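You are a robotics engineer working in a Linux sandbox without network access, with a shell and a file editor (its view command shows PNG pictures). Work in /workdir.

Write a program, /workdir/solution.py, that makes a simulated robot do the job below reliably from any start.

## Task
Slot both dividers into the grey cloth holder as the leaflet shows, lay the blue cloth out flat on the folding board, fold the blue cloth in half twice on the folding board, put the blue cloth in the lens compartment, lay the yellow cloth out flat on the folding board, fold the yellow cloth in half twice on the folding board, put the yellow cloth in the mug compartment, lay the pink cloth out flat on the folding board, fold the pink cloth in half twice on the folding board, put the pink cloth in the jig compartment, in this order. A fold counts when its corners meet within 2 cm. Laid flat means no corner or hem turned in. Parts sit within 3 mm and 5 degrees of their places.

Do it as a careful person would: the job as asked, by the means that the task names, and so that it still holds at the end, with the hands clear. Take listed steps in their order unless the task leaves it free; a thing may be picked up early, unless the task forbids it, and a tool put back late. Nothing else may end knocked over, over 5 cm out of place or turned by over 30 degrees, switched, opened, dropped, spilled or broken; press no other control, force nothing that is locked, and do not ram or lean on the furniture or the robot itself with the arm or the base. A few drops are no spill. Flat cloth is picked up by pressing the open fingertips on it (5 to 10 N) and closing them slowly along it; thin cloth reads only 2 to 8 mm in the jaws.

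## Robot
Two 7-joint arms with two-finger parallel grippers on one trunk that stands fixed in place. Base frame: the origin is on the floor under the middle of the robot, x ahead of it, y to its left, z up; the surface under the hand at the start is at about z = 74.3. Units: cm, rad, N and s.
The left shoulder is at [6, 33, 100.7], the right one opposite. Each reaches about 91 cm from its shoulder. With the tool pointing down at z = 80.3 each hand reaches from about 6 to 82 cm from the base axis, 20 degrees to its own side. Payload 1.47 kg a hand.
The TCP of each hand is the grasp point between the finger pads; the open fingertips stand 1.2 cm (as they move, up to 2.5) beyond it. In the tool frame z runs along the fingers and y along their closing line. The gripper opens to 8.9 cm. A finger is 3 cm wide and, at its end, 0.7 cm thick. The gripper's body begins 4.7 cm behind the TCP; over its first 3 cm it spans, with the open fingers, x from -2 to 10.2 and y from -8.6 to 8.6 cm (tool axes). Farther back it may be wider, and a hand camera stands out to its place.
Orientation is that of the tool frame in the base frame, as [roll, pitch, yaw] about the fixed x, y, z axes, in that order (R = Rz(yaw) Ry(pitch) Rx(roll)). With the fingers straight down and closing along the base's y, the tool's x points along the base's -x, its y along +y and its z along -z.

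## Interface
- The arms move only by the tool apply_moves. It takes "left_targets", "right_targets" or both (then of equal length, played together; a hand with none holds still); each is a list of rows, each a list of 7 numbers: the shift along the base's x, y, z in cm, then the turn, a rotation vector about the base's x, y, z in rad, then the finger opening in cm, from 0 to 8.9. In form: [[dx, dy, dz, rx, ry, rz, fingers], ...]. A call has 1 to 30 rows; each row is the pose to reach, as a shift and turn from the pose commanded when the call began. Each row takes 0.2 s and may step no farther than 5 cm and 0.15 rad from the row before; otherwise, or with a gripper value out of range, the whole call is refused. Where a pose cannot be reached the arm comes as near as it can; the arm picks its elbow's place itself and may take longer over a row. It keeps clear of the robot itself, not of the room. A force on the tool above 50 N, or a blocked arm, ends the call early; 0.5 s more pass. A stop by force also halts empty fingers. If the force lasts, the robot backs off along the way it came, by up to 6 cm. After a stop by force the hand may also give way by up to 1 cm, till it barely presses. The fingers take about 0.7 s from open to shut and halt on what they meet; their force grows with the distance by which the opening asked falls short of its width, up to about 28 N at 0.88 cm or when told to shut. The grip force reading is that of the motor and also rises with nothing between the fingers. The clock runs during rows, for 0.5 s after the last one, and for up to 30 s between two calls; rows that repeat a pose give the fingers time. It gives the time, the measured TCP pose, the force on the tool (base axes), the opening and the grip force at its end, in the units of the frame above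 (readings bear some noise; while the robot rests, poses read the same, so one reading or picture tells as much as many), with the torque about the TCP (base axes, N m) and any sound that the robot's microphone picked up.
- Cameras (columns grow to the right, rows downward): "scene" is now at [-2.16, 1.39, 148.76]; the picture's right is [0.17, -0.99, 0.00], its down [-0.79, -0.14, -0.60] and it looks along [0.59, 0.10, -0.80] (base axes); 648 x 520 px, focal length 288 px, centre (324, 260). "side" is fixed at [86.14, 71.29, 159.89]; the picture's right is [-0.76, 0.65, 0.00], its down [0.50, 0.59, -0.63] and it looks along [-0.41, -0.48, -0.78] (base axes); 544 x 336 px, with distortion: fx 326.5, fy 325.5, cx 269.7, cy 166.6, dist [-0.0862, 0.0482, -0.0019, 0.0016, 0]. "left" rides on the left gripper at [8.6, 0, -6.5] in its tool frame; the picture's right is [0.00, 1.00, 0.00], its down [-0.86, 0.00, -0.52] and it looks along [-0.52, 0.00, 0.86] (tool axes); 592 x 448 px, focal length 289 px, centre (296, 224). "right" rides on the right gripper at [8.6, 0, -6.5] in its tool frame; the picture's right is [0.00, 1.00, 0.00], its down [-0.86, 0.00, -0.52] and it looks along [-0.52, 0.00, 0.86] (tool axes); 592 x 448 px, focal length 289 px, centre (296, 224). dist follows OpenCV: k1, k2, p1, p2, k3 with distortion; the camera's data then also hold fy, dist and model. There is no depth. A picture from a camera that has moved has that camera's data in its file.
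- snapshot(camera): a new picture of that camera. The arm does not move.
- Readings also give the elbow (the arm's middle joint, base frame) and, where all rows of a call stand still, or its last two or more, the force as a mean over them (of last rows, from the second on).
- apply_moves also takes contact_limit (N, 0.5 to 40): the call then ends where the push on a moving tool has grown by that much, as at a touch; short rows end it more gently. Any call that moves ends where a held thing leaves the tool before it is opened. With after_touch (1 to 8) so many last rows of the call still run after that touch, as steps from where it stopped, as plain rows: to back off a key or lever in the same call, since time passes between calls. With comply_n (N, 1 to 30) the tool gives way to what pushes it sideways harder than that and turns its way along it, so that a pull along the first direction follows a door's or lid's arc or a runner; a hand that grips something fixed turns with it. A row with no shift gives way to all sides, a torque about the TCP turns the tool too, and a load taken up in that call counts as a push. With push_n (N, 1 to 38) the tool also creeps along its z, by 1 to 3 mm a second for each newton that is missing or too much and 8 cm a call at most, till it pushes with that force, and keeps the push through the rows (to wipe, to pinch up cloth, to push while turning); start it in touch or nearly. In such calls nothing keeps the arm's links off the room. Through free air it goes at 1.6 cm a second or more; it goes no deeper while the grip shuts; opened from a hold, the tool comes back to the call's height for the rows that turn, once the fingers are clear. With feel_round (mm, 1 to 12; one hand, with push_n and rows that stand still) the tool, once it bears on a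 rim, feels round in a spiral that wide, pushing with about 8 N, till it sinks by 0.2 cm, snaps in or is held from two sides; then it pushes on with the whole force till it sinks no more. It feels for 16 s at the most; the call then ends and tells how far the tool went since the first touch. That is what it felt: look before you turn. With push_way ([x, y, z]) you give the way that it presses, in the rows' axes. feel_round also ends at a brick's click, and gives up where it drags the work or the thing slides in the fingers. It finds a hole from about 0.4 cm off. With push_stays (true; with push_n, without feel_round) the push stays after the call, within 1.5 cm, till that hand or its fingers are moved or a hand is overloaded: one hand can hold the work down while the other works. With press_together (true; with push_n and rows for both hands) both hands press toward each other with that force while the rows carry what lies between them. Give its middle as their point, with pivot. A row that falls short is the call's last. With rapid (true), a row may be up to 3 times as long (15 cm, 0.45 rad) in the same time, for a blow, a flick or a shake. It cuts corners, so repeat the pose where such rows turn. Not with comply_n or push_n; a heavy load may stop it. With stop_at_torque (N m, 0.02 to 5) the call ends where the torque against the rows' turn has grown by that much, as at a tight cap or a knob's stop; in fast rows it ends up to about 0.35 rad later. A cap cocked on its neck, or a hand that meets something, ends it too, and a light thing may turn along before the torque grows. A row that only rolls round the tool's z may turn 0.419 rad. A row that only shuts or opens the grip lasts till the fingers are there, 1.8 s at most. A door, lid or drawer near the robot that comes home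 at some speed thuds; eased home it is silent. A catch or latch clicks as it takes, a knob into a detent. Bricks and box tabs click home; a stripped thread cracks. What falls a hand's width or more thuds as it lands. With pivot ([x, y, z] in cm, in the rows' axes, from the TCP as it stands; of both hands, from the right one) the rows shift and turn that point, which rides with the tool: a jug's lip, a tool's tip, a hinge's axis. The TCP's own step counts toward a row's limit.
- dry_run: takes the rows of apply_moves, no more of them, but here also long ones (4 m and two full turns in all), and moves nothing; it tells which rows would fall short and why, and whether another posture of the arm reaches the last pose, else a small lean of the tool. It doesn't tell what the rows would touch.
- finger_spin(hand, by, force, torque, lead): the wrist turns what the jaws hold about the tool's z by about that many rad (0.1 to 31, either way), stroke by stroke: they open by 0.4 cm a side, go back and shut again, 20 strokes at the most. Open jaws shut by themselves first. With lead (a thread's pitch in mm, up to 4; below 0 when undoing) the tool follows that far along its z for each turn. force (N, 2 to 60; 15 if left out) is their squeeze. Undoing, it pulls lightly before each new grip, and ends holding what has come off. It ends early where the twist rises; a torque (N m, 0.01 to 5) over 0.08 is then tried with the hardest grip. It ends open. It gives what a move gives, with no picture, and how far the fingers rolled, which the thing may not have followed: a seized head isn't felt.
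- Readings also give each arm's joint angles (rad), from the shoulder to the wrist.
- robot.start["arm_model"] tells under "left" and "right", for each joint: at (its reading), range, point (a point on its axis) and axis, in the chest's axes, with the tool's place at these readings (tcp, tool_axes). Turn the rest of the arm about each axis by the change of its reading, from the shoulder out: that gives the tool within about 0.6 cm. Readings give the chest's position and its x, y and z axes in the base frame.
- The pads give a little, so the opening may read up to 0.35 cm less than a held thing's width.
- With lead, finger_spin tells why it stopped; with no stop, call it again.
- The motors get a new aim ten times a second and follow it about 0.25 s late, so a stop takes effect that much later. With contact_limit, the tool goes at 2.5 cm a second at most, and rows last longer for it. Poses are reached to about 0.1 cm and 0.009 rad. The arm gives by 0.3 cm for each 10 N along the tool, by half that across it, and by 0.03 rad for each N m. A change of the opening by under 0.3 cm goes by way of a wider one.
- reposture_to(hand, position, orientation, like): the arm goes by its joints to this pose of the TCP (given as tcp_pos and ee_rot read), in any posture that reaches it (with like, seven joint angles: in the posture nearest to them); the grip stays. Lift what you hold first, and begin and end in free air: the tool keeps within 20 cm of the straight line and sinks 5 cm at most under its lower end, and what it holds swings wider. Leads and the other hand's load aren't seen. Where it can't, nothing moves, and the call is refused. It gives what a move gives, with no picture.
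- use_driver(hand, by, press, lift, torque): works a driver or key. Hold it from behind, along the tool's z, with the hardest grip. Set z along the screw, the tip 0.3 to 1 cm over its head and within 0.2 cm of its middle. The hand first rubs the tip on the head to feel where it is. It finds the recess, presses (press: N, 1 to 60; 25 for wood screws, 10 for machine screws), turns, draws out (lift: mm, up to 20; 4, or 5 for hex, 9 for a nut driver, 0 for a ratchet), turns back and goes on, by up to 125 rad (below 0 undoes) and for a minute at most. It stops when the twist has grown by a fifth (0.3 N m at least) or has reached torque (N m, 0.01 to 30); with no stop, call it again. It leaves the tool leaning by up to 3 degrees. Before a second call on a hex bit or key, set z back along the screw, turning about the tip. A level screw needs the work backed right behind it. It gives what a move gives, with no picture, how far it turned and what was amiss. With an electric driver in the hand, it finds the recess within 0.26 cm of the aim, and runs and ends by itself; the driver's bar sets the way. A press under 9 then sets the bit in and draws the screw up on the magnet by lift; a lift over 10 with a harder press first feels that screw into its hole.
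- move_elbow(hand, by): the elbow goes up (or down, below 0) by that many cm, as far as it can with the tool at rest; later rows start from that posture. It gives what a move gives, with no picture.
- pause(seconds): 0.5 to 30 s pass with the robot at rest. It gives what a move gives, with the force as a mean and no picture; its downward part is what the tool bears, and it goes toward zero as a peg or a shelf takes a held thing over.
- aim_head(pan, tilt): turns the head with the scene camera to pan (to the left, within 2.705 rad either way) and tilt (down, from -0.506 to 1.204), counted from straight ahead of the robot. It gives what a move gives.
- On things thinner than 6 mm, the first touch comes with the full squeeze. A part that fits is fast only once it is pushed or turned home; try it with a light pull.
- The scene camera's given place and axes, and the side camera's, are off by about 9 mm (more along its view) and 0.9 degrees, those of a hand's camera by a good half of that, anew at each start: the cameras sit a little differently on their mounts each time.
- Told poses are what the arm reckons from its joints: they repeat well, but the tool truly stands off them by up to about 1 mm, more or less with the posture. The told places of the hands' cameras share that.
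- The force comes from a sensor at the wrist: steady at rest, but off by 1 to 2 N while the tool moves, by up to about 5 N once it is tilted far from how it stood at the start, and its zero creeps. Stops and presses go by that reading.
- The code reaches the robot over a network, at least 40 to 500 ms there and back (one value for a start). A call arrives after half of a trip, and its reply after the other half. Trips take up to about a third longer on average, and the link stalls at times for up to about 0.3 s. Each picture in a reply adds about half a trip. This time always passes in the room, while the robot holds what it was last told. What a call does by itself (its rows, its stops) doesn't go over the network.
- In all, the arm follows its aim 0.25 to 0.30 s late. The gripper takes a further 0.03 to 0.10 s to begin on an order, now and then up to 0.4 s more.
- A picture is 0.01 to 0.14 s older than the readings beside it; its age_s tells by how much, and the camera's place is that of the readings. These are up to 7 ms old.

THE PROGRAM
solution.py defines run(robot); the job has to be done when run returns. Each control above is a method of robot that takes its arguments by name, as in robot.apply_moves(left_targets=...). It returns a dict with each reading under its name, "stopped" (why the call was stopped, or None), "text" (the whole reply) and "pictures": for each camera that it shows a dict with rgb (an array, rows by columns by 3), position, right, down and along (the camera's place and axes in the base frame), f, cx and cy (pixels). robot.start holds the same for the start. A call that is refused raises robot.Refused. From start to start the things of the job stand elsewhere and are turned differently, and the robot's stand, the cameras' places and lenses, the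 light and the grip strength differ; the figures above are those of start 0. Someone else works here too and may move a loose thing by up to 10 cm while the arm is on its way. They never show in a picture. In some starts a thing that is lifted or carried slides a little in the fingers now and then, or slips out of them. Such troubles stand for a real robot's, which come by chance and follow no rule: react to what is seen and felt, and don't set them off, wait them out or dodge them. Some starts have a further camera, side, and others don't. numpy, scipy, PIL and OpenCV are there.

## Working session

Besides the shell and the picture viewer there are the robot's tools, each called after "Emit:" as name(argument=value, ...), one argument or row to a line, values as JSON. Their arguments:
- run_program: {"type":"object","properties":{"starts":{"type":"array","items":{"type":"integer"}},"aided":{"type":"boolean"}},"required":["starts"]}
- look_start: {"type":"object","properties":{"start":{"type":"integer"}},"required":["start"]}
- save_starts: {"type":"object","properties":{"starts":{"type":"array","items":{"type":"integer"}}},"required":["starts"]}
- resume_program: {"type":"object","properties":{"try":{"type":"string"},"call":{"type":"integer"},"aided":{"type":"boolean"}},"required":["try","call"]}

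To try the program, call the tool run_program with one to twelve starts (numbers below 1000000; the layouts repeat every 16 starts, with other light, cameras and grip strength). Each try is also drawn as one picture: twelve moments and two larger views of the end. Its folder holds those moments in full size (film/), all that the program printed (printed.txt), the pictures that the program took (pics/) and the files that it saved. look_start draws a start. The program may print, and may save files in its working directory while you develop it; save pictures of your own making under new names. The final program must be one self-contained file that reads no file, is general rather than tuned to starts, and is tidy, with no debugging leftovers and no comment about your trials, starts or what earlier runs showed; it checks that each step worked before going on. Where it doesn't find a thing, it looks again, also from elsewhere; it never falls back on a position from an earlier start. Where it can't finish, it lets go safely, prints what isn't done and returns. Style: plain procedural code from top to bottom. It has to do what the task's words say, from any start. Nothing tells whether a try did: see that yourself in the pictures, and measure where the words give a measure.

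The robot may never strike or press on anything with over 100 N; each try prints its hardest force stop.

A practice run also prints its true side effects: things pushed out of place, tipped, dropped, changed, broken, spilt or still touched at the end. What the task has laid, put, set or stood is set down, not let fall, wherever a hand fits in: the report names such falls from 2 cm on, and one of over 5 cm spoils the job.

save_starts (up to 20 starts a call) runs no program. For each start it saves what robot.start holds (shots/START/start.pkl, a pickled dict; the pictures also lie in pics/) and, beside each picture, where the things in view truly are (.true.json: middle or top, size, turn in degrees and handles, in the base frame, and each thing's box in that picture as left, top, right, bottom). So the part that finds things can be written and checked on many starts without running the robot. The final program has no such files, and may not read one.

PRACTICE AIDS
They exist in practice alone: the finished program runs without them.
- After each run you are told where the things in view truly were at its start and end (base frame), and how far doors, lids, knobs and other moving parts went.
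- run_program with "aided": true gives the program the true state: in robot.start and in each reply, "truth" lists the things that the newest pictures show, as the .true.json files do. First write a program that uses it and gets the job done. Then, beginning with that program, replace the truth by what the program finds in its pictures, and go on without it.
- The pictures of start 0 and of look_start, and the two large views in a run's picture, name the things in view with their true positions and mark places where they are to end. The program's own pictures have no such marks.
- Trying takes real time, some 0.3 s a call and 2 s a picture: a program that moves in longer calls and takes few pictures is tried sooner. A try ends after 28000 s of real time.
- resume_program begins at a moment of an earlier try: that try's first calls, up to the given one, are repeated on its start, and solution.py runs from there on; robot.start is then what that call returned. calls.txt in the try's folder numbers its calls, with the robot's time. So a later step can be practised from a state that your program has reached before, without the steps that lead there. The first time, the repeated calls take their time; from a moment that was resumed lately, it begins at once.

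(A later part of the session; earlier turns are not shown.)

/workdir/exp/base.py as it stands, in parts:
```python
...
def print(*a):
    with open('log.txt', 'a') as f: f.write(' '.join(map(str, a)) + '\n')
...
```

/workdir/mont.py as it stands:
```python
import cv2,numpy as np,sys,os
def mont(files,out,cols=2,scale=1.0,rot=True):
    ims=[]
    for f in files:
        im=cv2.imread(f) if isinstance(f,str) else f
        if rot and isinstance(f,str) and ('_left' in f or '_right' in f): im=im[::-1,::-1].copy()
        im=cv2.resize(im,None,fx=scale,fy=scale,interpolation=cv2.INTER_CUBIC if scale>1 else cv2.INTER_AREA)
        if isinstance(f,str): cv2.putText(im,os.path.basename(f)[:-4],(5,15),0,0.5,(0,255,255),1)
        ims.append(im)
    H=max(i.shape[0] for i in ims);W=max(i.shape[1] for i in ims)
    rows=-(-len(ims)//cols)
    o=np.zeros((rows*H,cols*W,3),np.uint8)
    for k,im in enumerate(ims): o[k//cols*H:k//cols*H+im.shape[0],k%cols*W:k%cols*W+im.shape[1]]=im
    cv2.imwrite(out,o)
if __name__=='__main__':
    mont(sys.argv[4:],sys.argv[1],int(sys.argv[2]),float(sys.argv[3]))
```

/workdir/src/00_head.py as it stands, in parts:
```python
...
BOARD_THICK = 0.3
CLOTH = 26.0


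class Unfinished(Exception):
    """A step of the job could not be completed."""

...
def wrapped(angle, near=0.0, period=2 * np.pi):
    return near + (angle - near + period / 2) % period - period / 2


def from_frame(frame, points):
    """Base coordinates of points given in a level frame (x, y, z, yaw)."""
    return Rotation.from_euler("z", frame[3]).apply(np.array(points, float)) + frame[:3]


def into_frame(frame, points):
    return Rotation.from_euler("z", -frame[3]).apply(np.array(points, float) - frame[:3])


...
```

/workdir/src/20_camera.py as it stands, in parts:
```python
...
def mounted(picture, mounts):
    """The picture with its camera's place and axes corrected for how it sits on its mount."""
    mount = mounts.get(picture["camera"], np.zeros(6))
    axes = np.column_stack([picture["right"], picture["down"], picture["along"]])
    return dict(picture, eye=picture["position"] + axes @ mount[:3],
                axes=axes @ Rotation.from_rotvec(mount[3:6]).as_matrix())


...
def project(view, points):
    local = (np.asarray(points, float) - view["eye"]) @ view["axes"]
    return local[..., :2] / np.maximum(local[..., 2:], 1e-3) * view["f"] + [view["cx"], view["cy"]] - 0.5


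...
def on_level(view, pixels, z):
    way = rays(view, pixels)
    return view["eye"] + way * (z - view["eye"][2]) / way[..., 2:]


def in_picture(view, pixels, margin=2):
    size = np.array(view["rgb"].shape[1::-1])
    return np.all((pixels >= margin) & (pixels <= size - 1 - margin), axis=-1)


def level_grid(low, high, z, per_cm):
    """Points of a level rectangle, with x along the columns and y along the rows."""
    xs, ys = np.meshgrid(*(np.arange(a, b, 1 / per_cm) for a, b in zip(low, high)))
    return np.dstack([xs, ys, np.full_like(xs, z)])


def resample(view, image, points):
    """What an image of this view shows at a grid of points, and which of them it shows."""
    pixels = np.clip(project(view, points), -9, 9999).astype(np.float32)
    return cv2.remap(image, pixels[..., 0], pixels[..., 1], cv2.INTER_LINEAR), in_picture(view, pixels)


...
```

```bash
cd /workdir; grep -H '!!' runs/009*/log.txt | sed 's/F=[^j]*j=/j=/g' | cut -c1-380; for s in 13 2 0; do tail -3 runs/009_start$s/log.txt | head -2 | sed 's/F=[^j]*j=/j=/g'; done; ls runs/009_start0
cat > off.py <<'E'
"""offline helpers: loads src/*.py into this namespace"""
import glob,pickle,os,sys,re
exec(''.join(open(f).read() for f in sorted(glob.glob('/workdir/src/*.py'))))
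from mont import mont
np.set_printoptions(precision=2,suppress=True,linewidth=200)
def load(f):
    p=pickle.load(open(f,'rb')); p['rgb']=cv2.imdecode(p['rgb'],1); p['file']=f
    T=p.get('truth'); p['T']={t['name']:t for t in (T['things'] if isinstance(T,dict) else T or [])}
    return mounted(p,p['mount'])
def loadall(d): return [load(f) for f in sorted(glob.glob(d+'/p[0-9]*.pkl'))]
def runs(n): return sorted(glob.glob(f'/workdir/runs/{int(n):03d}_*'),key=lambda d:int(re.findall(r'start(\d+)',d)[0]))
def up(im):
    """level grid image (x cols, y rows) -> robot's view (x up, y left), BGR"""
    im=im.swapaxes(0,1)[::-1,::-1]
    return np.ascontiguousarray(im[...,::-1]) if im.ndim==3 else cv2.cvtColor(np.ascontiguousarray(im),cv2.COLOR_GRAY2BGR)
def label(im,t,y=14): cv2.putText(im,str(t),(3,y),0,0.45,(0,0,0),3); cv2.putText(im,str(t),(3,y),0,0.45,(0,255,255),1); return im
E
python3 - <<'E'
from off import *
ims=[]
for d in runs(9):
    for p in loadall(d):
        if p['tag'] in('blue','pink') or p['tag']=='yellow' and d.endswith(('t0','t1','t5','t14')):
            t=p['T'][p['tag']+' cloth']
            if p['tag']=='pink' and not d.endswith(('t0','t1','t5','t13')): continue
            c=np.array(t['centre'])
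            g=level_grid(c[:2]-15,c[:2]+15,74.3,10); im,_=resample(p,p['rgb'],g)
            for k in t['own_corners']:
                w=on_level(p,project(p,k),74.3); cv2.circle(im,tuple(((w[:2]-g[0,0,:2])*10).astype(int)),7,(0,255,0),1)
            ims.append((p['tag'],label(up(im),d.split('_')[-1])))
mont([i for t,i in sorted(ims,key=lambda a:a[0])],'view/a.png',5)
E
```

```text
  #34 [run] t=71.2 | l [27.16, -19.5, 99.88, 1.57, 0.0, 0.01] j=[0.42, 0.5, 1.03, 1.46, -0.43, 1.43, 3.03] | r [26.96, -43.53, 99.99, -1.57, 0.0, -0.0] j=[-0.16, -0.9, -0.2, 2.56, -0.16, 1.47, 1.3]
  #35 [run] t=73.9 | l [26.82, -19.53, 80.14, 1.56, -0.0, -0.0] j=[0.68, 0.56, 0.58, 1.81, -0.38, 0.89, 3.0] | r [27.02, -43.48, 80.08, -1.57, 0.0, -0.0] j=[-0.2, -0.64, -0.34, 3.03, -0.3, 0.75, 1.31]
  #34 [run] t=60.2 | l [26.97, -9.54, 100.05, 1.57, -0.0, -0.0] j=[-1.26, 0.02, 2.37, 1.89, -0.01, 1.26, 2.69] | r [26.95, -33.52, 100.04, -1.57, 0.0, 0.0] j=[-0.24, -0.99, 0.13, 2.61, 0.11, 1.52, 1.4]
  #35 [run] t=61.8 | l [27.08, -9.41, 79.92, 1.57, -0.0, 0.0] j=[-1.39, -0.29, 2.48, 2.2, 0.26, 0.73, 2.49] | r [27.01, -33.5, 79.97, -1.57, -0.01, -0.0] j=[-0.19, -0.77, 0.25, 3.1, 0.23, 0.82, 1.39]
  #34 [run] t=65.9 | l [37.01, 25.54, 99.99, 1.57, -0.0, 0.0] j=[0.44, -0.56, -0.16, 2.38, -0.09, 1.32, 1.89] | r [37.04, 1.44, 99.91, -1.57, -0.0, -0.0] j=[-0.85, -0.66, 1.33, 1.89, 0.64, 1.46, 1.9]
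  #35 [run] t=67.6 | l [37.01, 25.63, 80.06, 1.57, -0.0, 0.0] j=[0.44, -0.25, -0.22, 2.76, -0.1, 0.63, 1.88] | r [36.9, 1.46, 79.98, -1.57, -0.0, -0.0] j=[-1.03, -0.77, 1.77, 2.18, 0.92, 1.02, 1.77]
calls.txt
film
film.png
log.txt
p001.pkl
p002.pkl
p003.pkl
p004.pkl
p005.pkl
p006.pkl
p007.pkl
p008.pkl
p009.pkl
p010.pkl
p011.pkl
p012.pkl
p013.pkl
p014.pkl
p015.pkl
pics
printed.txt
solution.py
```

View /workdir/view/a.png

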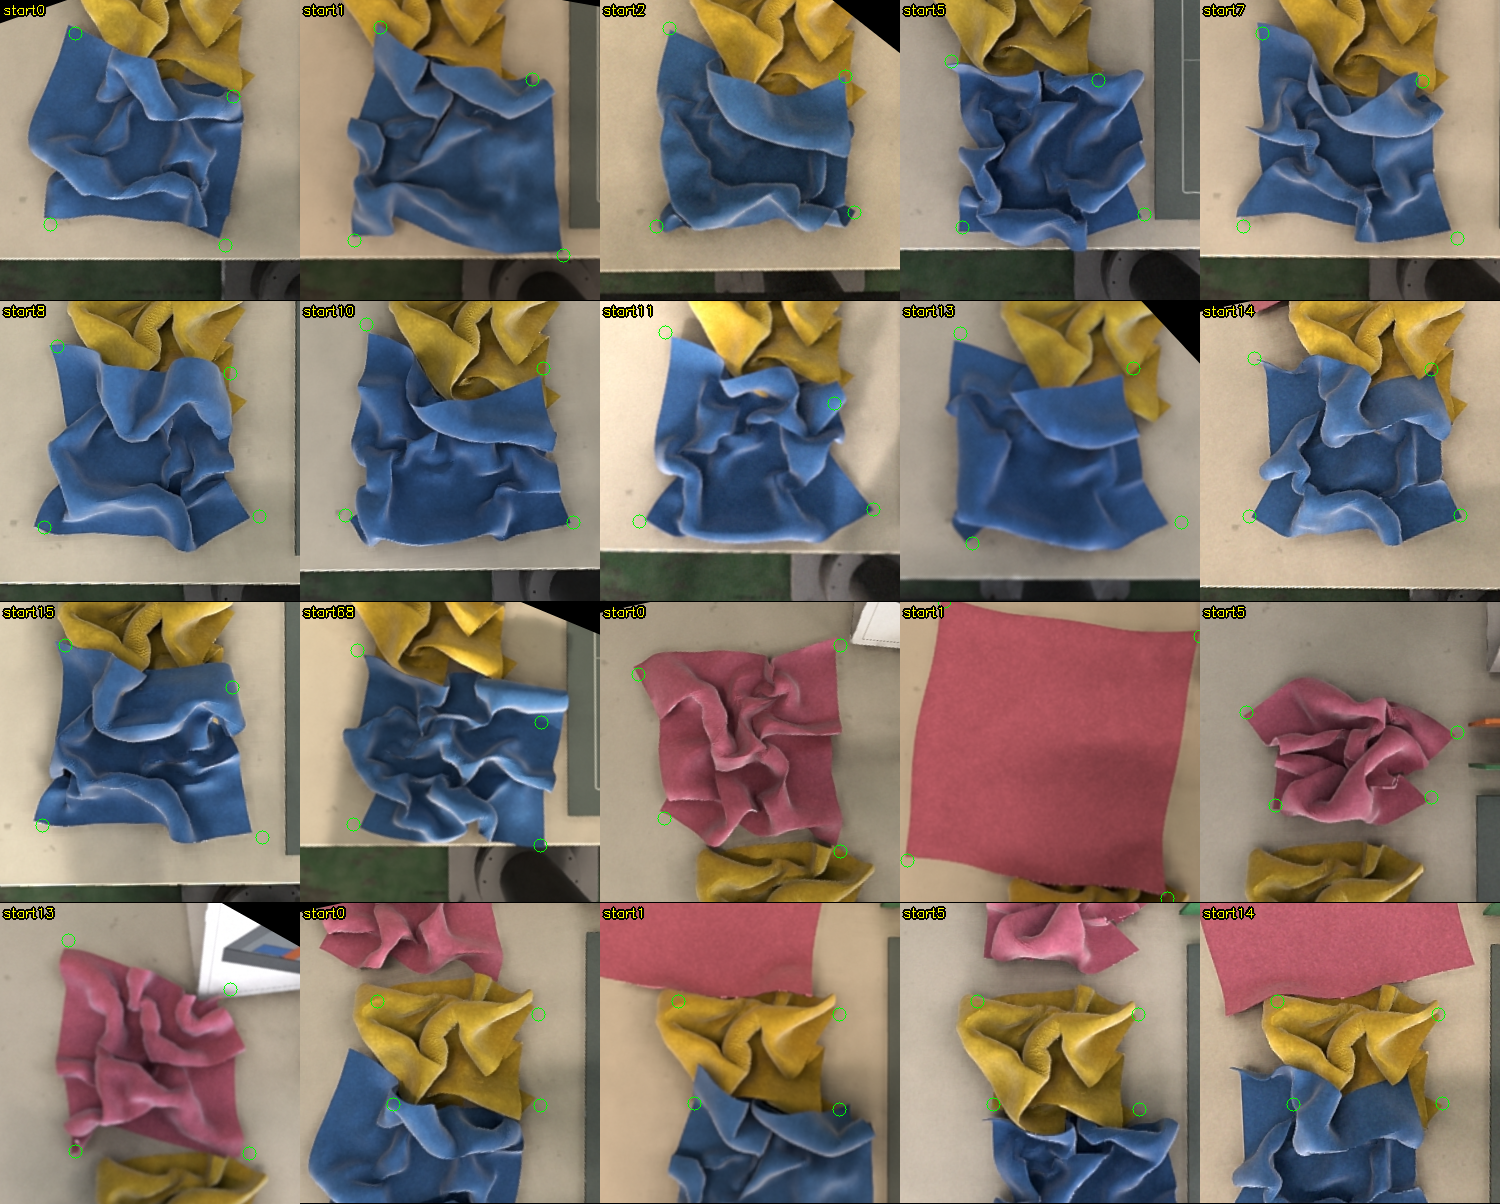

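```bash
cd /workdir; cat >> src/20_camera.py <<'E'
def colourfulness(view, colour):
    """Per pixel, the saturation if the hue is that of the named colour, and else zero."""
    hue, spread = HUES[colour]
    hsv = cv2.cvtColor(cv2.GaussianBlur(view["rgb"].astype(np.float32), (0, 0), 0.7), cv2.COLOR_RGB2HSV)
    near = np.abs(wrapped(hsv[..., 0], hue, 360) - hue) < spread
    return hsv[..., 1] * near * (hsv[..., 2] > 20)


def patches(mask, least):
    """Outlines of a mask's patches of at least so many pixels, the largest first."""
    found = cv2.findContours(mask.astype(np.uint8), cv2.RETR_EXTERNAL, cv2.CHAIN_APPROX_NONE)[0]
    return sorted((c[:, 0] for c in found if cv2.contourArea(c) >= least), key=cv2.contourArea, reverse=True)


def middle_of(outline):
    moments = cv2.moments(np.asarray(outline, np.float32))
    return np.array([moments["m10"], moments["m01"]]) / moments["m00"]


E
python3 - <<'E'
s=open('/workdir/src/00_head.py').read()
s=s.replace('''CLOTH = 26.0
''','''CLOTH = 26.0
GRID = 13.0             # spacing of the white lines on the folding board
LABELS = {"blue": (-8.6, 8.6, 0), "yellow": (-8.6, -8.6, 0), "pink": (8.6, 8.6, 0)}
HUES = {"blue": (214, 22), "yellow": (46, 15), "pink": (350, 22), "green": (137, 28), "orange": (21, 10)}
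''')
open('/workdir/src/00_head.py','w').write(s)
E
cat > src/30_survey.py <<'E'
# ---------------------------------------------------------------- board and holder

def thin_lines(view):
    """Per pixel, how much brighter it is than a dark, grey ground close around it."""
    grey = cv2.GaussianBlur(view["rgb"].astype(np.float32).mean(axis=2), (0, 0), 0.7)
    ground = cv2.morphologyEx(grey, cv2.MORPH_OPEN, np.ones((7, 7)))
    return (grey - ground) / (ground + 10)


def find_board(view, z):
    """The folding board's frame, from its white grid, or None."""
    points = level_grid((5, -90), (100, 90), z, 4)
    lines, _ = resample(view, thin_lines(view), points)
    lines = cv2.GaussianBlur(np.minimum(lines, 0.12), (0, 0), 1.2)[::2, ::2]
    patch = level_grid((-20, -20), (20.1, 20.1), 0, 2)
    best, frame = 0.3, None
    for yaw in np.radians(np.arange(-44, 46, 2)):
        local = np.abs(into_frame(np.array([0, 0, 0, yaw]), patch.reshape(-1, 3))[:, :2])
        off = np.minimum(local, np.abs(local - GRID)).min(axis=1)
        inside = local.max(axis=1) < GRID + 1
        pattern = np.exp(-(off / 0.6) ** 2) * inside
        pattern = (pattern - pattern[inside].mean()) * inside
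        pattern = (pattern / pattern[pattern > 0].sum() / 0.04).reshape(patch.shape[:2])
        _, score, _, (i, j) = cv2.minMaxLoc(cv2.filter2D(lines, -1, pattern, borderType=cv2.BORDER_CONSTANT))
        if score > best:
            best, frame = score, np.append(points[2 * j, 2 * i], yaw)
    view["score"] = best
    return frame


def board_crossings(view, frame):
    """The crossings of the board's white lines, as pairs of place on the board and pixel."""
    lines = thin_lines(view)
    across = np.arange(-0.9, 0.91, 0.03)
    along = np.concatenate([np.arange(-11.5, -1, 0.1), np.arange(1.1, 11.55, 0.1)])
    fitted = {}
    for axis, place in itertools.product((0, 1), (-GRID, 0, GRID)):
        local = np.zeros((len(along), len(across), 3))
        local[..., axis], local[..., 1 - axis] = np.meshgrid(place + across, along)
        strip, seen = resample(view, lines, from_frame(frame, local.reshape(-1, 3)).reshape(local.shape))
        strip = gaussian_filter1d(strip.reshape(-1, 7, len(across)).mean(axis=1), 2, axis=1)
        good = seen.reshape(len(strip), -1).all(axis=1) & (strip.max(axis=1) - np.median(strip, axis=1) > 0.06)
        weight = np.maximum(strip - 0.6 * strip.max(axis=1, keepdims=True), 0) + 1e-9
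        found, at = weight @ across / weight.sum(axis=1), along.reshape(-1, 7).mean(axis=1)
        for slack in (0.4, 0.15, 0.06, 0.06):
            if good.sum() < 17:
                break
            line = np.polyfit(at[good], found[good], 1)
            good &= np.abs(np.polyval(line, at) - found) < slack
        else:
            fitted[axis, place] = line + [0, place]
    pairs = []
    for x, y in itertools.product((-GRID, 0, GRID), repeat=2):
        if (0, x) in fitted and (1, y) in fitted:
            (a, b), (c, d) = fitted[0, x], fitted[1, y]
            crossing = np.append(np.linalg.solve([[1, -a], [-c, 1]], [b, d]), 0)
            pairs.append(((x, y, 0), project(view, from_frame(frame, crossing))))
    return pairs


def find_labels(view, z):
    """The middles of the coloured labels on the holder's floor that this view shows whole."""
    found = {}
    for colour in LABELS:
        for outline in patches(colourfulness(view, colour) > (0.42 if colour == "yellow" else 0.3), 60):
            if not in_picture(view, outline).all():
                continue
            hull = cv2.convexHull(on_level(view, outline, z)[:, :2].astype(np.float32))
            short, long = sorted(cv2.minAreaRect(hull)[1])
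            view.setdefault("dims", []).append((colour, round(short, 2), round(long, 2), round(cv2.contourArea(hull) / short / long, 2)))
            if 2.7 < short < 4.4 and 8.2 < long < 10.4 and cv2.contourArea(hull) > 0.85 * short * long:
                found[colour] = np.append(middle_of(hull), z)
    return found


def holder_frame(labels):
    """The holder's frame from two or three of its labels, or None if they do not fit it."""
    if len(labels) < 2:
        return None
    seen = np.array(list(labels.values()))
    own = np.array([LABELS[colour] for colour in labels])
    a, b = (own - own.mean(axis=0)) @ [1, 1j, 0], (seen - seen.mean(axis=0)) @ [1, 1j, 0]
    frame = np.array([0, 0, 0, np.angle(np.vdot(a, b))])
    frame[:3] = (seen - from_frame(frame, own)).mean(axis=0)
    return frame if np.abs(seen - from_frame(frame, own)).max() < 1.0 else None


def calibrate(job, sightings):
    """Fit both hand cameras' mounts and the frames of board and holder to all sightings."""
    def unpack(x):
        mounts = {"left": x[:6], "right": x[6:12]}
        return mounts, {"board": np.insert(x[12:15], 2, job["board"][2]), "holder": x[15:19]}

    def misfit(x):
        mounts, frames = unpack(x)
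        errors = [x[:12] / np.tile([0.6, 0.6, 0.6, 0.012, 0.012, 0.012], 2) * 0.3]
        for picture, thing, pairs in sightings:
            own, pixels = map(np.array, zip(*pairs))
            errors.append((project(mounted(picture, mounts), from_frame(frames[thing], own)) - pixels).ravel())
        return np.concatenate(errors)

    first = np.concatenate([np.zeros(12), job["board"][[0, 1, 3]], job["holder"]])
    fit = least_squares(misfit, first, loss="soft_l1", x_scale="jac")
    job["mount"], frames = unpack(fit.x)
    job.update(frames)
    return np.median(np.abs(fit.fun[12:]))


E
cat > t_cal.py <<'E'
from off import *
import json,time
sc=[]
for f in sorted(glob.glob('shots/*/start.pkl'))[::2]:
    s=pickle.load(open(f,'rb')); T={t['name']:t for t in json.load(open(f[:-9]+'pics/000_scene.true.json'))['things']}
    b=np.array(T['folding board']['top']); o=f.split('/')[1]
    for c in ('scene','left','right'):
        v=mounted(dict(s['pictures'][c],camera=c),{})
        B=find_board(v,74.3); H=holder_frame(find_labels(v,74.4))
        o+=f" | {v['score']:.2f} {'-' if B is None else round(np.linalg.norm(B[:3]-b),1)} {'-' if H is None else round(np.linalg.norm(H[:3]-b-[2.5,-37,0]),1)}"
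    print(o)
for d in runs(9):
    P=loadall(d); b=np.array(P[0]['T']['folding board']['top']); S=[]; job={}
    for p in P:
        if p['tag']=='board':
            job['board']=B=find_board(p,74.3); S.append((p,'board',board_crossings(p,B)))
        if p['tag']=='holder':
            L=find_labels(p,74.4); job['holder']=holder_frame(L); S.append((p,'holder',[(LABELS[c],project(p,L[c])) for c in L])); dims=[x for x in p['dims'] if 2<x[1]<5]
    e=calibrate(job,S)
    print(d[-7:],[len(s[2]) for s in S],round(e,2),(job['board']-[*b,0])*[1,1,1,17],(job['holder']-[*b+[2.5,-37,0.1],0])*[1,1,1,17],dims[:3])
    pickle.dump(job,open(d+'/job.pkl','wb'))
E
time python3 t_cal.py
```

```text
0 | 1.24 1.6 1.2 | 1.09 0.7 - | 0.77 0.7 0.5
10 | 1.24 1.8 1.1 | 0.84 0.7 - | 1.35 0.5 0.4
12 | 1.40 2.7 2.5 | 0.98 0.5 - | 1.39 0.7 0.2
14 | 1.45 3.2 3.0 | 0.66 0.5 - | 1.13 1.1 1.0
16 | 1.26 1.8 1.1 | 1.14 1.0 - | 1.15 0.5 1.0
18 | 1.30 1.6 1.8 | 0.85 1.4 - | 1.09 1.6 1.3
2 | 1.20 1.1 - | 0.48 14.0 - | 0.91 13.5 0.6
21 | 0.94 2.5 2.7 | 1.11 0.0 - | 1.06 0.5 0.5
23 | 1.40 2.5 2.8 | 0.64 0.5 - | 1.00 0.5 0.7
25 | 1.24 2.1 2.2 | 1.09 0.7 - | 0.56 45.0 0.7
27 | 1.48 2.1 1.8 | 0.84 0.5 - | 0.64 0.5 -
29 | 1.02 1.8 - | 0.49 0.5 - | 1.10 0.7 0.6
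30 | 1.44 1.8 - | 0.51 13.0 - | 1.41 0.5 0.6
32 | 1.50 1.6 1.5 | 0.87 0.5 - | 0.88 0.5 0.5
34 | 1.35 1.8 2.0 | 0.71 14.0 - | 0.61 46.5 -
36 | 1.45 1.1 1.1 | 0.86 0.7 - | 0.81 0.7 0.8
38 | 1.34 1.0 1.4 | 0.91 0.5 - | 1.27 0.5 0.4
4 | 1.32 2.5 2.6 | 0.89 1.1 - | 1.23 0.5 0.4
41 | 1.18 0.5 0.9 | 1.13 0.5 - | 1.27 0.5 1.1
43 | 1.30 1.1 0.8 | 0.65 0.7 - | 0.79 0.5 0.4
45 | 1.42 2.5 - | 0.58 17.7 - | 0.82 13.0 0.4
47 | 1.09 0.5 - | 1.00 0.7 - | 0.88 0.7 0.8
49 | 1.40 1.4 1.8 | 1.20 0.5 - | 0.92 0.7 0.5
50 | 1.31 1.1 - | 1.01 0.5 - | 0.82 0.5 0.9
6 | 1.30 0.5 1.4 | 0.58 0.7 - | 0.72 0.0 0.6
68 | 1.30 1.5 1.4 | 1.09 13.5 - | 0.90 1.1 1.0
77 | 1.35 1.0 - | 0.44 0.7 - | 0.90 1.0 1.2
9 | 1.36 0.7 1.0 | 0.48 13.5 - | 0.89 1.1 0.7
_start0 [9, 9, 9, 3, 3, 3, 9, 9, 6] 0.33 [ 0.03 -0.14  0.   -0.28] [ 0.03 -0.06 -0.49 -0.28] [('blue', 3.99, 10.07, 0.99), ('yellow', 4.13, 10.19, 0.99), ('pink', 4.03, 10.09, 0.99)]
_start1 [9, 9, 9, 3, 3, 3, 9, 9, 9] 0.41 [ 0.05 -0.07  0.    0.28] [ 0.06 -0.18 -0.5   0.29] [('blue', 3.9, 10.01, 0.98), ('yellow', 4.13, 10.19, 0.98), ('pink', 4.04, 10.11, 0.98)]
_start2 [6, 6, 6, 3, 3, 2, 6, 9, 6] 0.39 [ 0.02 -0.01  0.   -0.02] [ 0.    0.06 -0.49 -0.03] [('blue', 3.81, 9.68, 0.99), ('pink', 3.89, 9.79, 0.99)]
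_start5 [9, 6, 6, 3, 3, 3, 9, 9, 9] 0.29 [-0.08 -0.12  0.   -0.13] [ 0.01 -0.02 -0.59 -0.15] [('blue', 3.95, 9.82, 0.99), ('yellow', 3.95, 9.89, 0.99), ('pink', 3.94, 9.8, 0.98)]
_start7 [6, 6, 6, 3, 3, 3, 9, 9, 9] 0.46 [0.05 0.07 0.   0.08] [-0.13 -0.   -0.29  0.16] [('blue', 3.94, 9.89, 0.98), ('yellow', 4.07, 10.04, 0.99), ('pink', 3.98, 9.94, 0.99)]
_start8 [6, 6, 6, 3, 3, 3, 6, 9, 9] 0.22 [-0.11 -0.06  0.   -0.14] [-0.06  0.01 -0.62 -0.15] [('blue', 3.92, 9.82, 0.99), ('yellow', 3.95, 9.82, 0.99), ('pink', 3.94, 9.8, 0.98)]
start10 [9, 9, 9, 3, 3, 3, 6, 6, 6] 0.17 [-0.02 -0.06  0.   -0.  ] [ 0.03 -0.03 -0.52  0.01] [('blue', 4.12, 10.09, 0.98), ('yellow', 3.9, 9.9, 0.99), ('pink', 3.79, 9.76, 0.98)]
start11 [9, 9, 9, 3, 3, 3, 6, 6, 6] 0.34 [-0.1  -0.12  0.   -0.09] [-0.13 -0.08 -0.51 -0.07] [('blue', 4.07, 10.15, 0.99), ('yellow', 4.15, 10.25, 0.99), ('pink', 4.0, 10.12, 0.99)]
start13 [6, 6, 4, 2, 3, 2, 6, 6, 6] 0.15 [-0.09  0.05  0.    0.03] [-0.09  0.04 -0.51  0.05] [('blue', 3.93, 9.81, 0.99), ('pink', 3.93, 9.82, 0.99)]
start14 [6, 6, 6, 3, 3, 3, 9, 6, 9] 0.13 [-0.09  0.03  0.    0.03] [ 0.02 -0.04 -0.57  0.02] [('blue', 3.81, 9.68, 0.99), ('yellow', 4.04, 9.88, 0.99), ('pink', 3.91, 9.76, 0.99)]
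start15 [9, 6, 6, 3, 3, 3, 9, 9, 6] 0.22 [-0.02  0.02  0.    0.2 ] [-0.03  0.04 -0.52  0.22] [('blue', 3.95, 9.85, 0.99), ('yellow', 3.95, 9.83, 0.99), ('pink', 3.9, 9.8, 0.98)]
start68 [6, 6, 6, 3, 3, 3, 9, 9, 6] 0.3 [-0.03  0.04  0.    0.01] [ 0.05  0.13 -0.59 -0.04] [('blue', 3.97, 9.97, 0.99), ('yellow', 4.13, 10.15, 0.99), ('pink', 3.98, 9.97, 0.99)]
real	0m50.165s
user	0m48.399s
sys	0m1.563s
```

```bash
cd /workdir && ls && wc -l src/* exp/* && cat mk.sh off.py last.sh mont.py
```

```text
__pycache__
colstat.py
exp
last.sh
mk.sh
mont.py
off.py
pics
runs
shots
solution.py
src
start0
t_cal.py
view
   91 src/00_head.py
   89 src/10_motion.py
   82 src/20_camera.py
  108 src/30_survey.py
   88 exp/base.py
   40 exp/dbg.py
   23 exp/e1.py
   25 exp/e2.py
   46 exp/e3.py
   22 exp/e4.py
  614 total
#!/bin/bash
cd /workdir; cat $(ls src/*.py | grep -v 99_) exp/dbg.py "$@" > solution.py; python3 -m py_compile solution.py; date
"""offline helpers: loads src/*.py into this namespace"""
import glob,pickle,os,sys,re
exec(''.join(open(f).read() for f in sorted(glob.glob('/workdir/src/*.py'))))
from mont import mont
np.set_printoptions(precision=2,suppress=True,linewidth=200)
def load(f):
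    p=pickle.load(open(f,'rb')); p['rgb']=cv2.imdecode(p['rgb'],1); p['file']=f
    T=p.get('truth'); p['T']={t['name']:t for t in (T['things'] if isinstance(T,dict) else T or [])}
    return mounted(p,p['mount'])
def loadall(d): return [load(f) for f in sorted(glob.glob(d+'/p[0-9]*.pkl'))]
def runs(n): return sorted(glob.glob(f'/workdir/runs/{int(n):03d}_*'),key=lambda d:int(re.findall(r'start(\d+)',d)[0]))
def up(im):
    """level grid image (x cols, y rows) -> robot's view (x up, y left), BGR"""
    im=im.swapaxes(0,1)[::-1,::-1]
    return np.ascontiguousarray(im[...,::-1]) if im.ndim==3 else cv2.cvtColor(np.ascontiguousarray(im),cv2.COLOR_GRAY2BGR)
def label(im,t,y=14): cv2.putText(im,str(t),(3,y),0,0.45,(0,0,0),3); cv2.putText(im,str(t),(3,y),0,0.45,(0,255,255),1); return im
#!/bin/bash
# usage: last.sh cols scale skip
cd /workdir; R=$(ls -d runs/* | tail -1); echo $R; cat $(find $R -name log.txt) | cut -c1-330; rm -f view/a.png; python3 mont.py view/a.png ${1:-3} ${2:-0.8} $(ls $R/pics/*.png | grep -v '/000_' | tail -n +${3:-1}); date
import cv2,numpy as np,sys,os
def mont(files,out,cols=2,scale=1.0,rot=True):
    ims=[]
    for f in files:
        im=cv2.imread(f) if isinstance(f,str) else f
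        if rot and isinstance(f,str) and ('_left' in f or '_right' in f): im=im[::-1,::-1].copy()
        im=cv2.resize(im,None,fx=scale,fy=scale,interpolation=cv2.INTER_CUBIC if scale>1 else cv2.INTER_AREA)
        if isinstance(f,str): cv2.putText(im,os.path.basename(f)[:-4],(5,15),0,0.5,(0,255,255),1)
        ims.append(im)
    H=max(i.shape[0] for i in ims);W=max(i.shape[1] for i in ims)
    rows=-(-len(ims)//cols)
    o=np.zeros((rows*H,cols*W,3),np.uint8)
    for k,im in enumerate(ims): o[k//cols*H:k//cols*H+im.shape[0],k%cols*W:k%cols*W+im.shape[1]]=im
    cv2.imwrite(out,o)
if __name__=='__main__':
    mont(sys.argv[4:],sys.argv[1],int(sys.argv[2]),float(sys.argv[3]))
```

```bash
cd /workdir && cat src/00_head.py src/10_motion.py src/20_camera.py
```

```text
"""Slot two dividers into the cloth holder, then lay out, fold and stow three cloths.

A hand pose is the vector (x, y, z, yaw, lean x, lean y, opening): the place of the shut
fingertips, the direction in which the hand camera stands out, the angle by which the
fingers point away from straight down, and the finger opening. Units are cm, rad and N.
"""
import itertools

import cv2
import numpy as np
from scipy.ndimage import gaussian_filter1d, map_coordinates
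from scipy.optimize import least_squares
from scipy.spatial.transform import Rotation

# The robot.
HANDS = ("left", "right")
SIDE = {"left": 1, "right": -1}
OTHER = {"left": "right", "right": "left"}
TIP = 2.45              # shut fingertips beyond the TCP
WIDE = 8.9              # full finger opening
HAND_LENGTH = 27.15     # fingertips to wrist, along the tool
WRIST_OFFSET = 7.6      # tool axis to wrist
ARM_LENGTH = 64.9       # shoulder to wrist, stretched
CAMERA_AT = np.array([8.6, 0.0, -6.5 - TIP])    # from the fingertips, in tool axes

# The things.
BOARD = 32.0
BOARD_THICK = 0.3
CLOTH = 26.0
GRID = 13.0             # spacing of the white lines on the folding board
LABELS = {"blue": (-8.6, 8.6, 0), "yellow": (-8.6, -8.6, 0), "pink": (8.6, 8.6, 0)}
HUES = {"blue": (214, 22), "yellow": (46, 15), "pink": (350, 22), "green": (137, 28), "orange": (21, 10)}


class Unfinished(Exception):
    """A step of the job could not be completed."""


# ---------------------------------------------------------------- geometry

def unit(v):
    return np.asarray(v, float) / max(np.linalg.norm(v), 1e-9)


def heading(angle):
    return np.array([np.cos(angle), np.sin(angle)])


def bearing(v):
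    return np.arctan2(v[1], v[0])


def wrapped(angle, near=0.0, period=2 * np.pi):
    return near + (angle - near + period / 2) % period - period / 2


def from_frame(frame, points):
    """Base coordinates of points given in a level frame (x, y, z, yaw)."""
    return Rotation.from_euler("z", frame[3]).apply(np.array(points, float)) + frame[:3]


def into_frame(frame, points):
    return Rotation.from_euler("z", -frame[3]).apply(np.array(points, float) - frame[:3])


def pose(xy, z, yaw, lean=(0.0, 0.0), opening=0.0):
    return np.array([xy[0], xy[1], z, yaw, lean[0], lean[1], opening], float)


def changed(q, xy=None, z=None, yaw=None, lean=None, opening=None, by=None):
    q = np.array(q, float)
    for where, value in ((slice(0, 2), xy), (2, z), (3, yaw), (slice(4, 6), lean), (6, opening)):
        if value is not None:
            q[where] = value
    if by is not None:
        q[:len(by)] += by
    return q


def tool_axes(q):
    turn = Rotation.from_rotvec([q[5], -q[4], 0]) * Rotation.from_euler("z", q[3])
    return turn.as_matrix() * [1, -1, -1]


def pose_of(tip, axes, near_yaw, opening):
    down = axes[:, 2]
    lean = unit(down[:2]) * np.arctan2(np.hypot(*down[:2]), -down[2])
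    out = Rotation.from_rotvec([-lean[1], lean[0], 0]).apply(axes[:, 0].copy())
    return pose(tip, tip[2], wrapped(bearing(out), near_yaw), lean, opening)


# ---------------------------------------------------------------- moving

def connect(robot):
    """The record of all that is known of the robot and the things."""
    start = robot.start
    job = {"robot": robot, "pose": {}, "shoulder": {}, "mount": {h: np.zeros(6) for h in HANDS}}
    job["opening"] = {h: min(start[h + "_opening"], WIDE) for h in HANDS}
    for hand in HANDS:
        joint = np.array(start["arm_model"][hand]["point"][0])
        job["shoulder"][hand] = start["chest position"] + joint @ np.array(start["chest axes"])
    take_readings(job, start)
    return job


def take_readings(job, reply):
    job["reply"] = reply
    for hand in HANDS:
        axes = Rotation.from_euler("xyz", reply[hand + "_ee_rot"]).as_matrix()
        tip = reply[hand + "_tcp_pos"] + TIP * axes[:, 2]
        near = azimuth(job, hand, tip) + SIDE[hand] * reply[hand + "_joint angles"][6]
        job["pose"][hand] = pose_of(tip, axes, near, job["opening"][hand])
    return reply


def azimuth(job, hand, point):
    """Direction from the shoulder to a point: the yaw at which the wrist is in mid range."""
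    return bearing(np.asarray(point)[:2] - job["shoulder"][hand][:2])


def stretch(job, hand, q):
    """Distance from the shoulder to the wrist at a pose."""
    down = tool_axes(q)[:, 2]
    span = q[:3] - HAND_LENGTH * down - job["shoulder"][hand]
    along = span @ down
    return np.hypot(along, np.linalg.norm(span - along * down) - WRIST_OFFSET)


def within_reach(job, hand, q):
    """The pose, leaning no more than the arm needs to get there."""
    q = np.array(q, float)
    for _ in range(25):
        if stretch(job, hand, q) < ARM_LENGTH - 2.5:
            break
        q[4:6] += 0.03 * heading(azimuth(job, hand, q))
    return q


def fell_short(reply):
    return bool(reply["stopped"]) or "out of reach" in reply["text"]


def send(job, rows, **options):
    for hand in rows:
        job["opening"][hand] = rows[hand][-1][6]
    targets = {h + "_targets": np.array(rows[h], float).tolist() for h in rows}
    return take_readings(job, job["robot"].apply_moves(**targets, **options))


def move(job, ways, step=4.3, turn=0.13, hold=0, **options):
    """Take each hand through its poses, in time with the other. True if it got to the end."""
    ways = {h: np.vstack([job["pose"][h], way]) for h, way in ways.items()}
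    legs = np.diff(np.array(list(ways.values())), axis=1)
    counts = np.maximum(np.linalg.norm(legs[..., :3], axis=2) / step,
                        np.linalg.norm(legs[..., 3:6], axis=2) / turn).max(axis=0)
    times = [i + k / n for i, n in enumerate(counts.astype(int) + 1) for k in range(1, n + 1)]
    times += times[-1:] * hold
    for part in np.array_split(times, (len(times) + 29) // 30):
        rows = {}
        for hand, way in ways.items():
            now = job["pose"][hand]
            base = tool_axes(now)
            rows[hand] = []
            for t in part:
                q = np.array([np.interp(t, np.arange(len(way)), column) for column in way.T])
                axes = tool_axes(q)
                shift = q[:3] - now[:3] - TIP * (axes - base)[:, 2]
                spin = Rotation.from_matrix(axes @ base.T).as_rotvec()
                rows[hand].append([*shift, *spin, np.clip(q[6], 0, WIDE)])
        if fell_short(send(job, rows, **options)):
            return False
    return True


def set_fingers(job, hands, opening, rows=1, **options):
    """Open or shut the fingers evenly over some rows, with the arms at rest."""
    steps = {h: np.linspace(job["opening"][h], opening, rows + 1)[1:] for h in hands}
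    return send(job, {h: [[0] * 6 + [w] for w in steps[h]] for h in hands}, **options)


# ---------------------------------------------------------------- seeing

def photo(job, camera):
    return dict(job["robot"].snapshot(camera=camera)["pictures"][camera], camera=camera)


def mounted(picture, mounts):
    """The picture with its camera's place and axes corrected for how it sits on its mount."""
    mount = mounts.get(picture["camera"], np.zeros(6))
    axes = np.column_stack([picture["right"], picture["down"], picture["along"]])
    return dict(picture, eye=picture["position"] + axes @ mount[:3],
                axes=axes @ Rotation.from_rotvec(mount[3:6]).as_matrix())


def look(job, camera):
    return mounted(photo(job, camera), job["mount"])


def project(view, points):
    local = (np.asarray(points, float) - view["eye"]) @ view["axes"]
    return local[..., :2] / np.maximum(local[..., 2:], 1e-3) * view["f"] + [view["cx"], view["cy"]] - 0.5


def rays(view, pixels):
    flat = (np.asarray(pixels, float) + 0.5 - [view["cx"], view["cy"]]) / view["f"]
    return np.concatenate([flat, np.ones_like(flat[..., :1])], axis=-1) @ view["axes"].T


def on_level(view, pixels, z):
    way = rays(view, pixels)
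    return view["eye"] + way * (z - view["eye"][2]) / way[..., 2:]


def in_picture(view, pixels, margin=2):
    size = np.array(view["rgb"].shape[1::-1])
    return np.all((pixels >= margin) & (pixels <= size - 1 - margin), axis=-1)


def level_grid(low, high, z, per_cm):
    """Points of a level rectangle, with x along the columns and y along the rows."""
    xs, ys = np.meshgrid(*(np.arange(a, b, 1 / per_cm) for a, b in zip(low, high)))
    return np.dstack([xs, ys, np.full_like(xs, z)])


def resample(view, image, points):
    """What an image of this view shows at a grid of points, and which of them it shows."""
    pixels = np.clip(project(view, points), -9, 9999).astype(np.float32)
    return cv2.remap(image, pixels[..., 0], pixels[..., 1], cv2.INTER_LINEAR), in_picture(view, pixels)


def viewing_pose(job, hand, target, height, yaw):
    """A pose whose camera looks down on the target past the open fingers, as steeply as it can."""
    target = np.asarray(target, float)[:3]
    outward = heading(azimuth(job, hand, target))
    for slant in np.arange(0, 0.8, 0.04):
        q = pose((0, 0), 0, yaw, 0.33 * heading(yaw) + slant * outward, WIDE)
        axes = tool_axes(q)
        q[:3] = target - axes @ (height * np.array([-np.sin(0.33), 0, np.cos(0.33)]) + CAMERA_AT)
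        if stretch(job, hand, q) < ARM_LENGTH - 3:
            break
    return q


def colourfulness(view, colour):
    """Per pixel, the saturation if the hue is that of the named colour, and else zero."""
    hue, spread = HUES[colour]
    hsv = cv2.cvtColor(cv2.GaussianBlur(view["rgb"].astype(np.float32), (0, 0), 0.7), cv2.COLOR_RGB2HSV)
    near = np.abs(wrapped(hsv[..., 0], hue, 360) - hue) < spread
    return hsv[..., 1] * near * (hsv[..., 2] > 20)


def patches(mask, least):
    """Outlines of a mask's patches of at least so many pixels, the largest first."""
    found = cv2.findContours(mask.astype(np.uint8), cv2.RETR_EXTERNAL, cv2.CHAIN_APPROX_NONE)[0]
    return sorted((c[:, 0] for c in found if cv2.contourArea(c) >= least), key=cv2.contourArea, reverse=True)


def middle_of(outline):
    moments = cv2.moments(np.asarray(outline, np.float32))
    return np.array([moments["m10"], moments["m01"]]) / moments["m00"]
```

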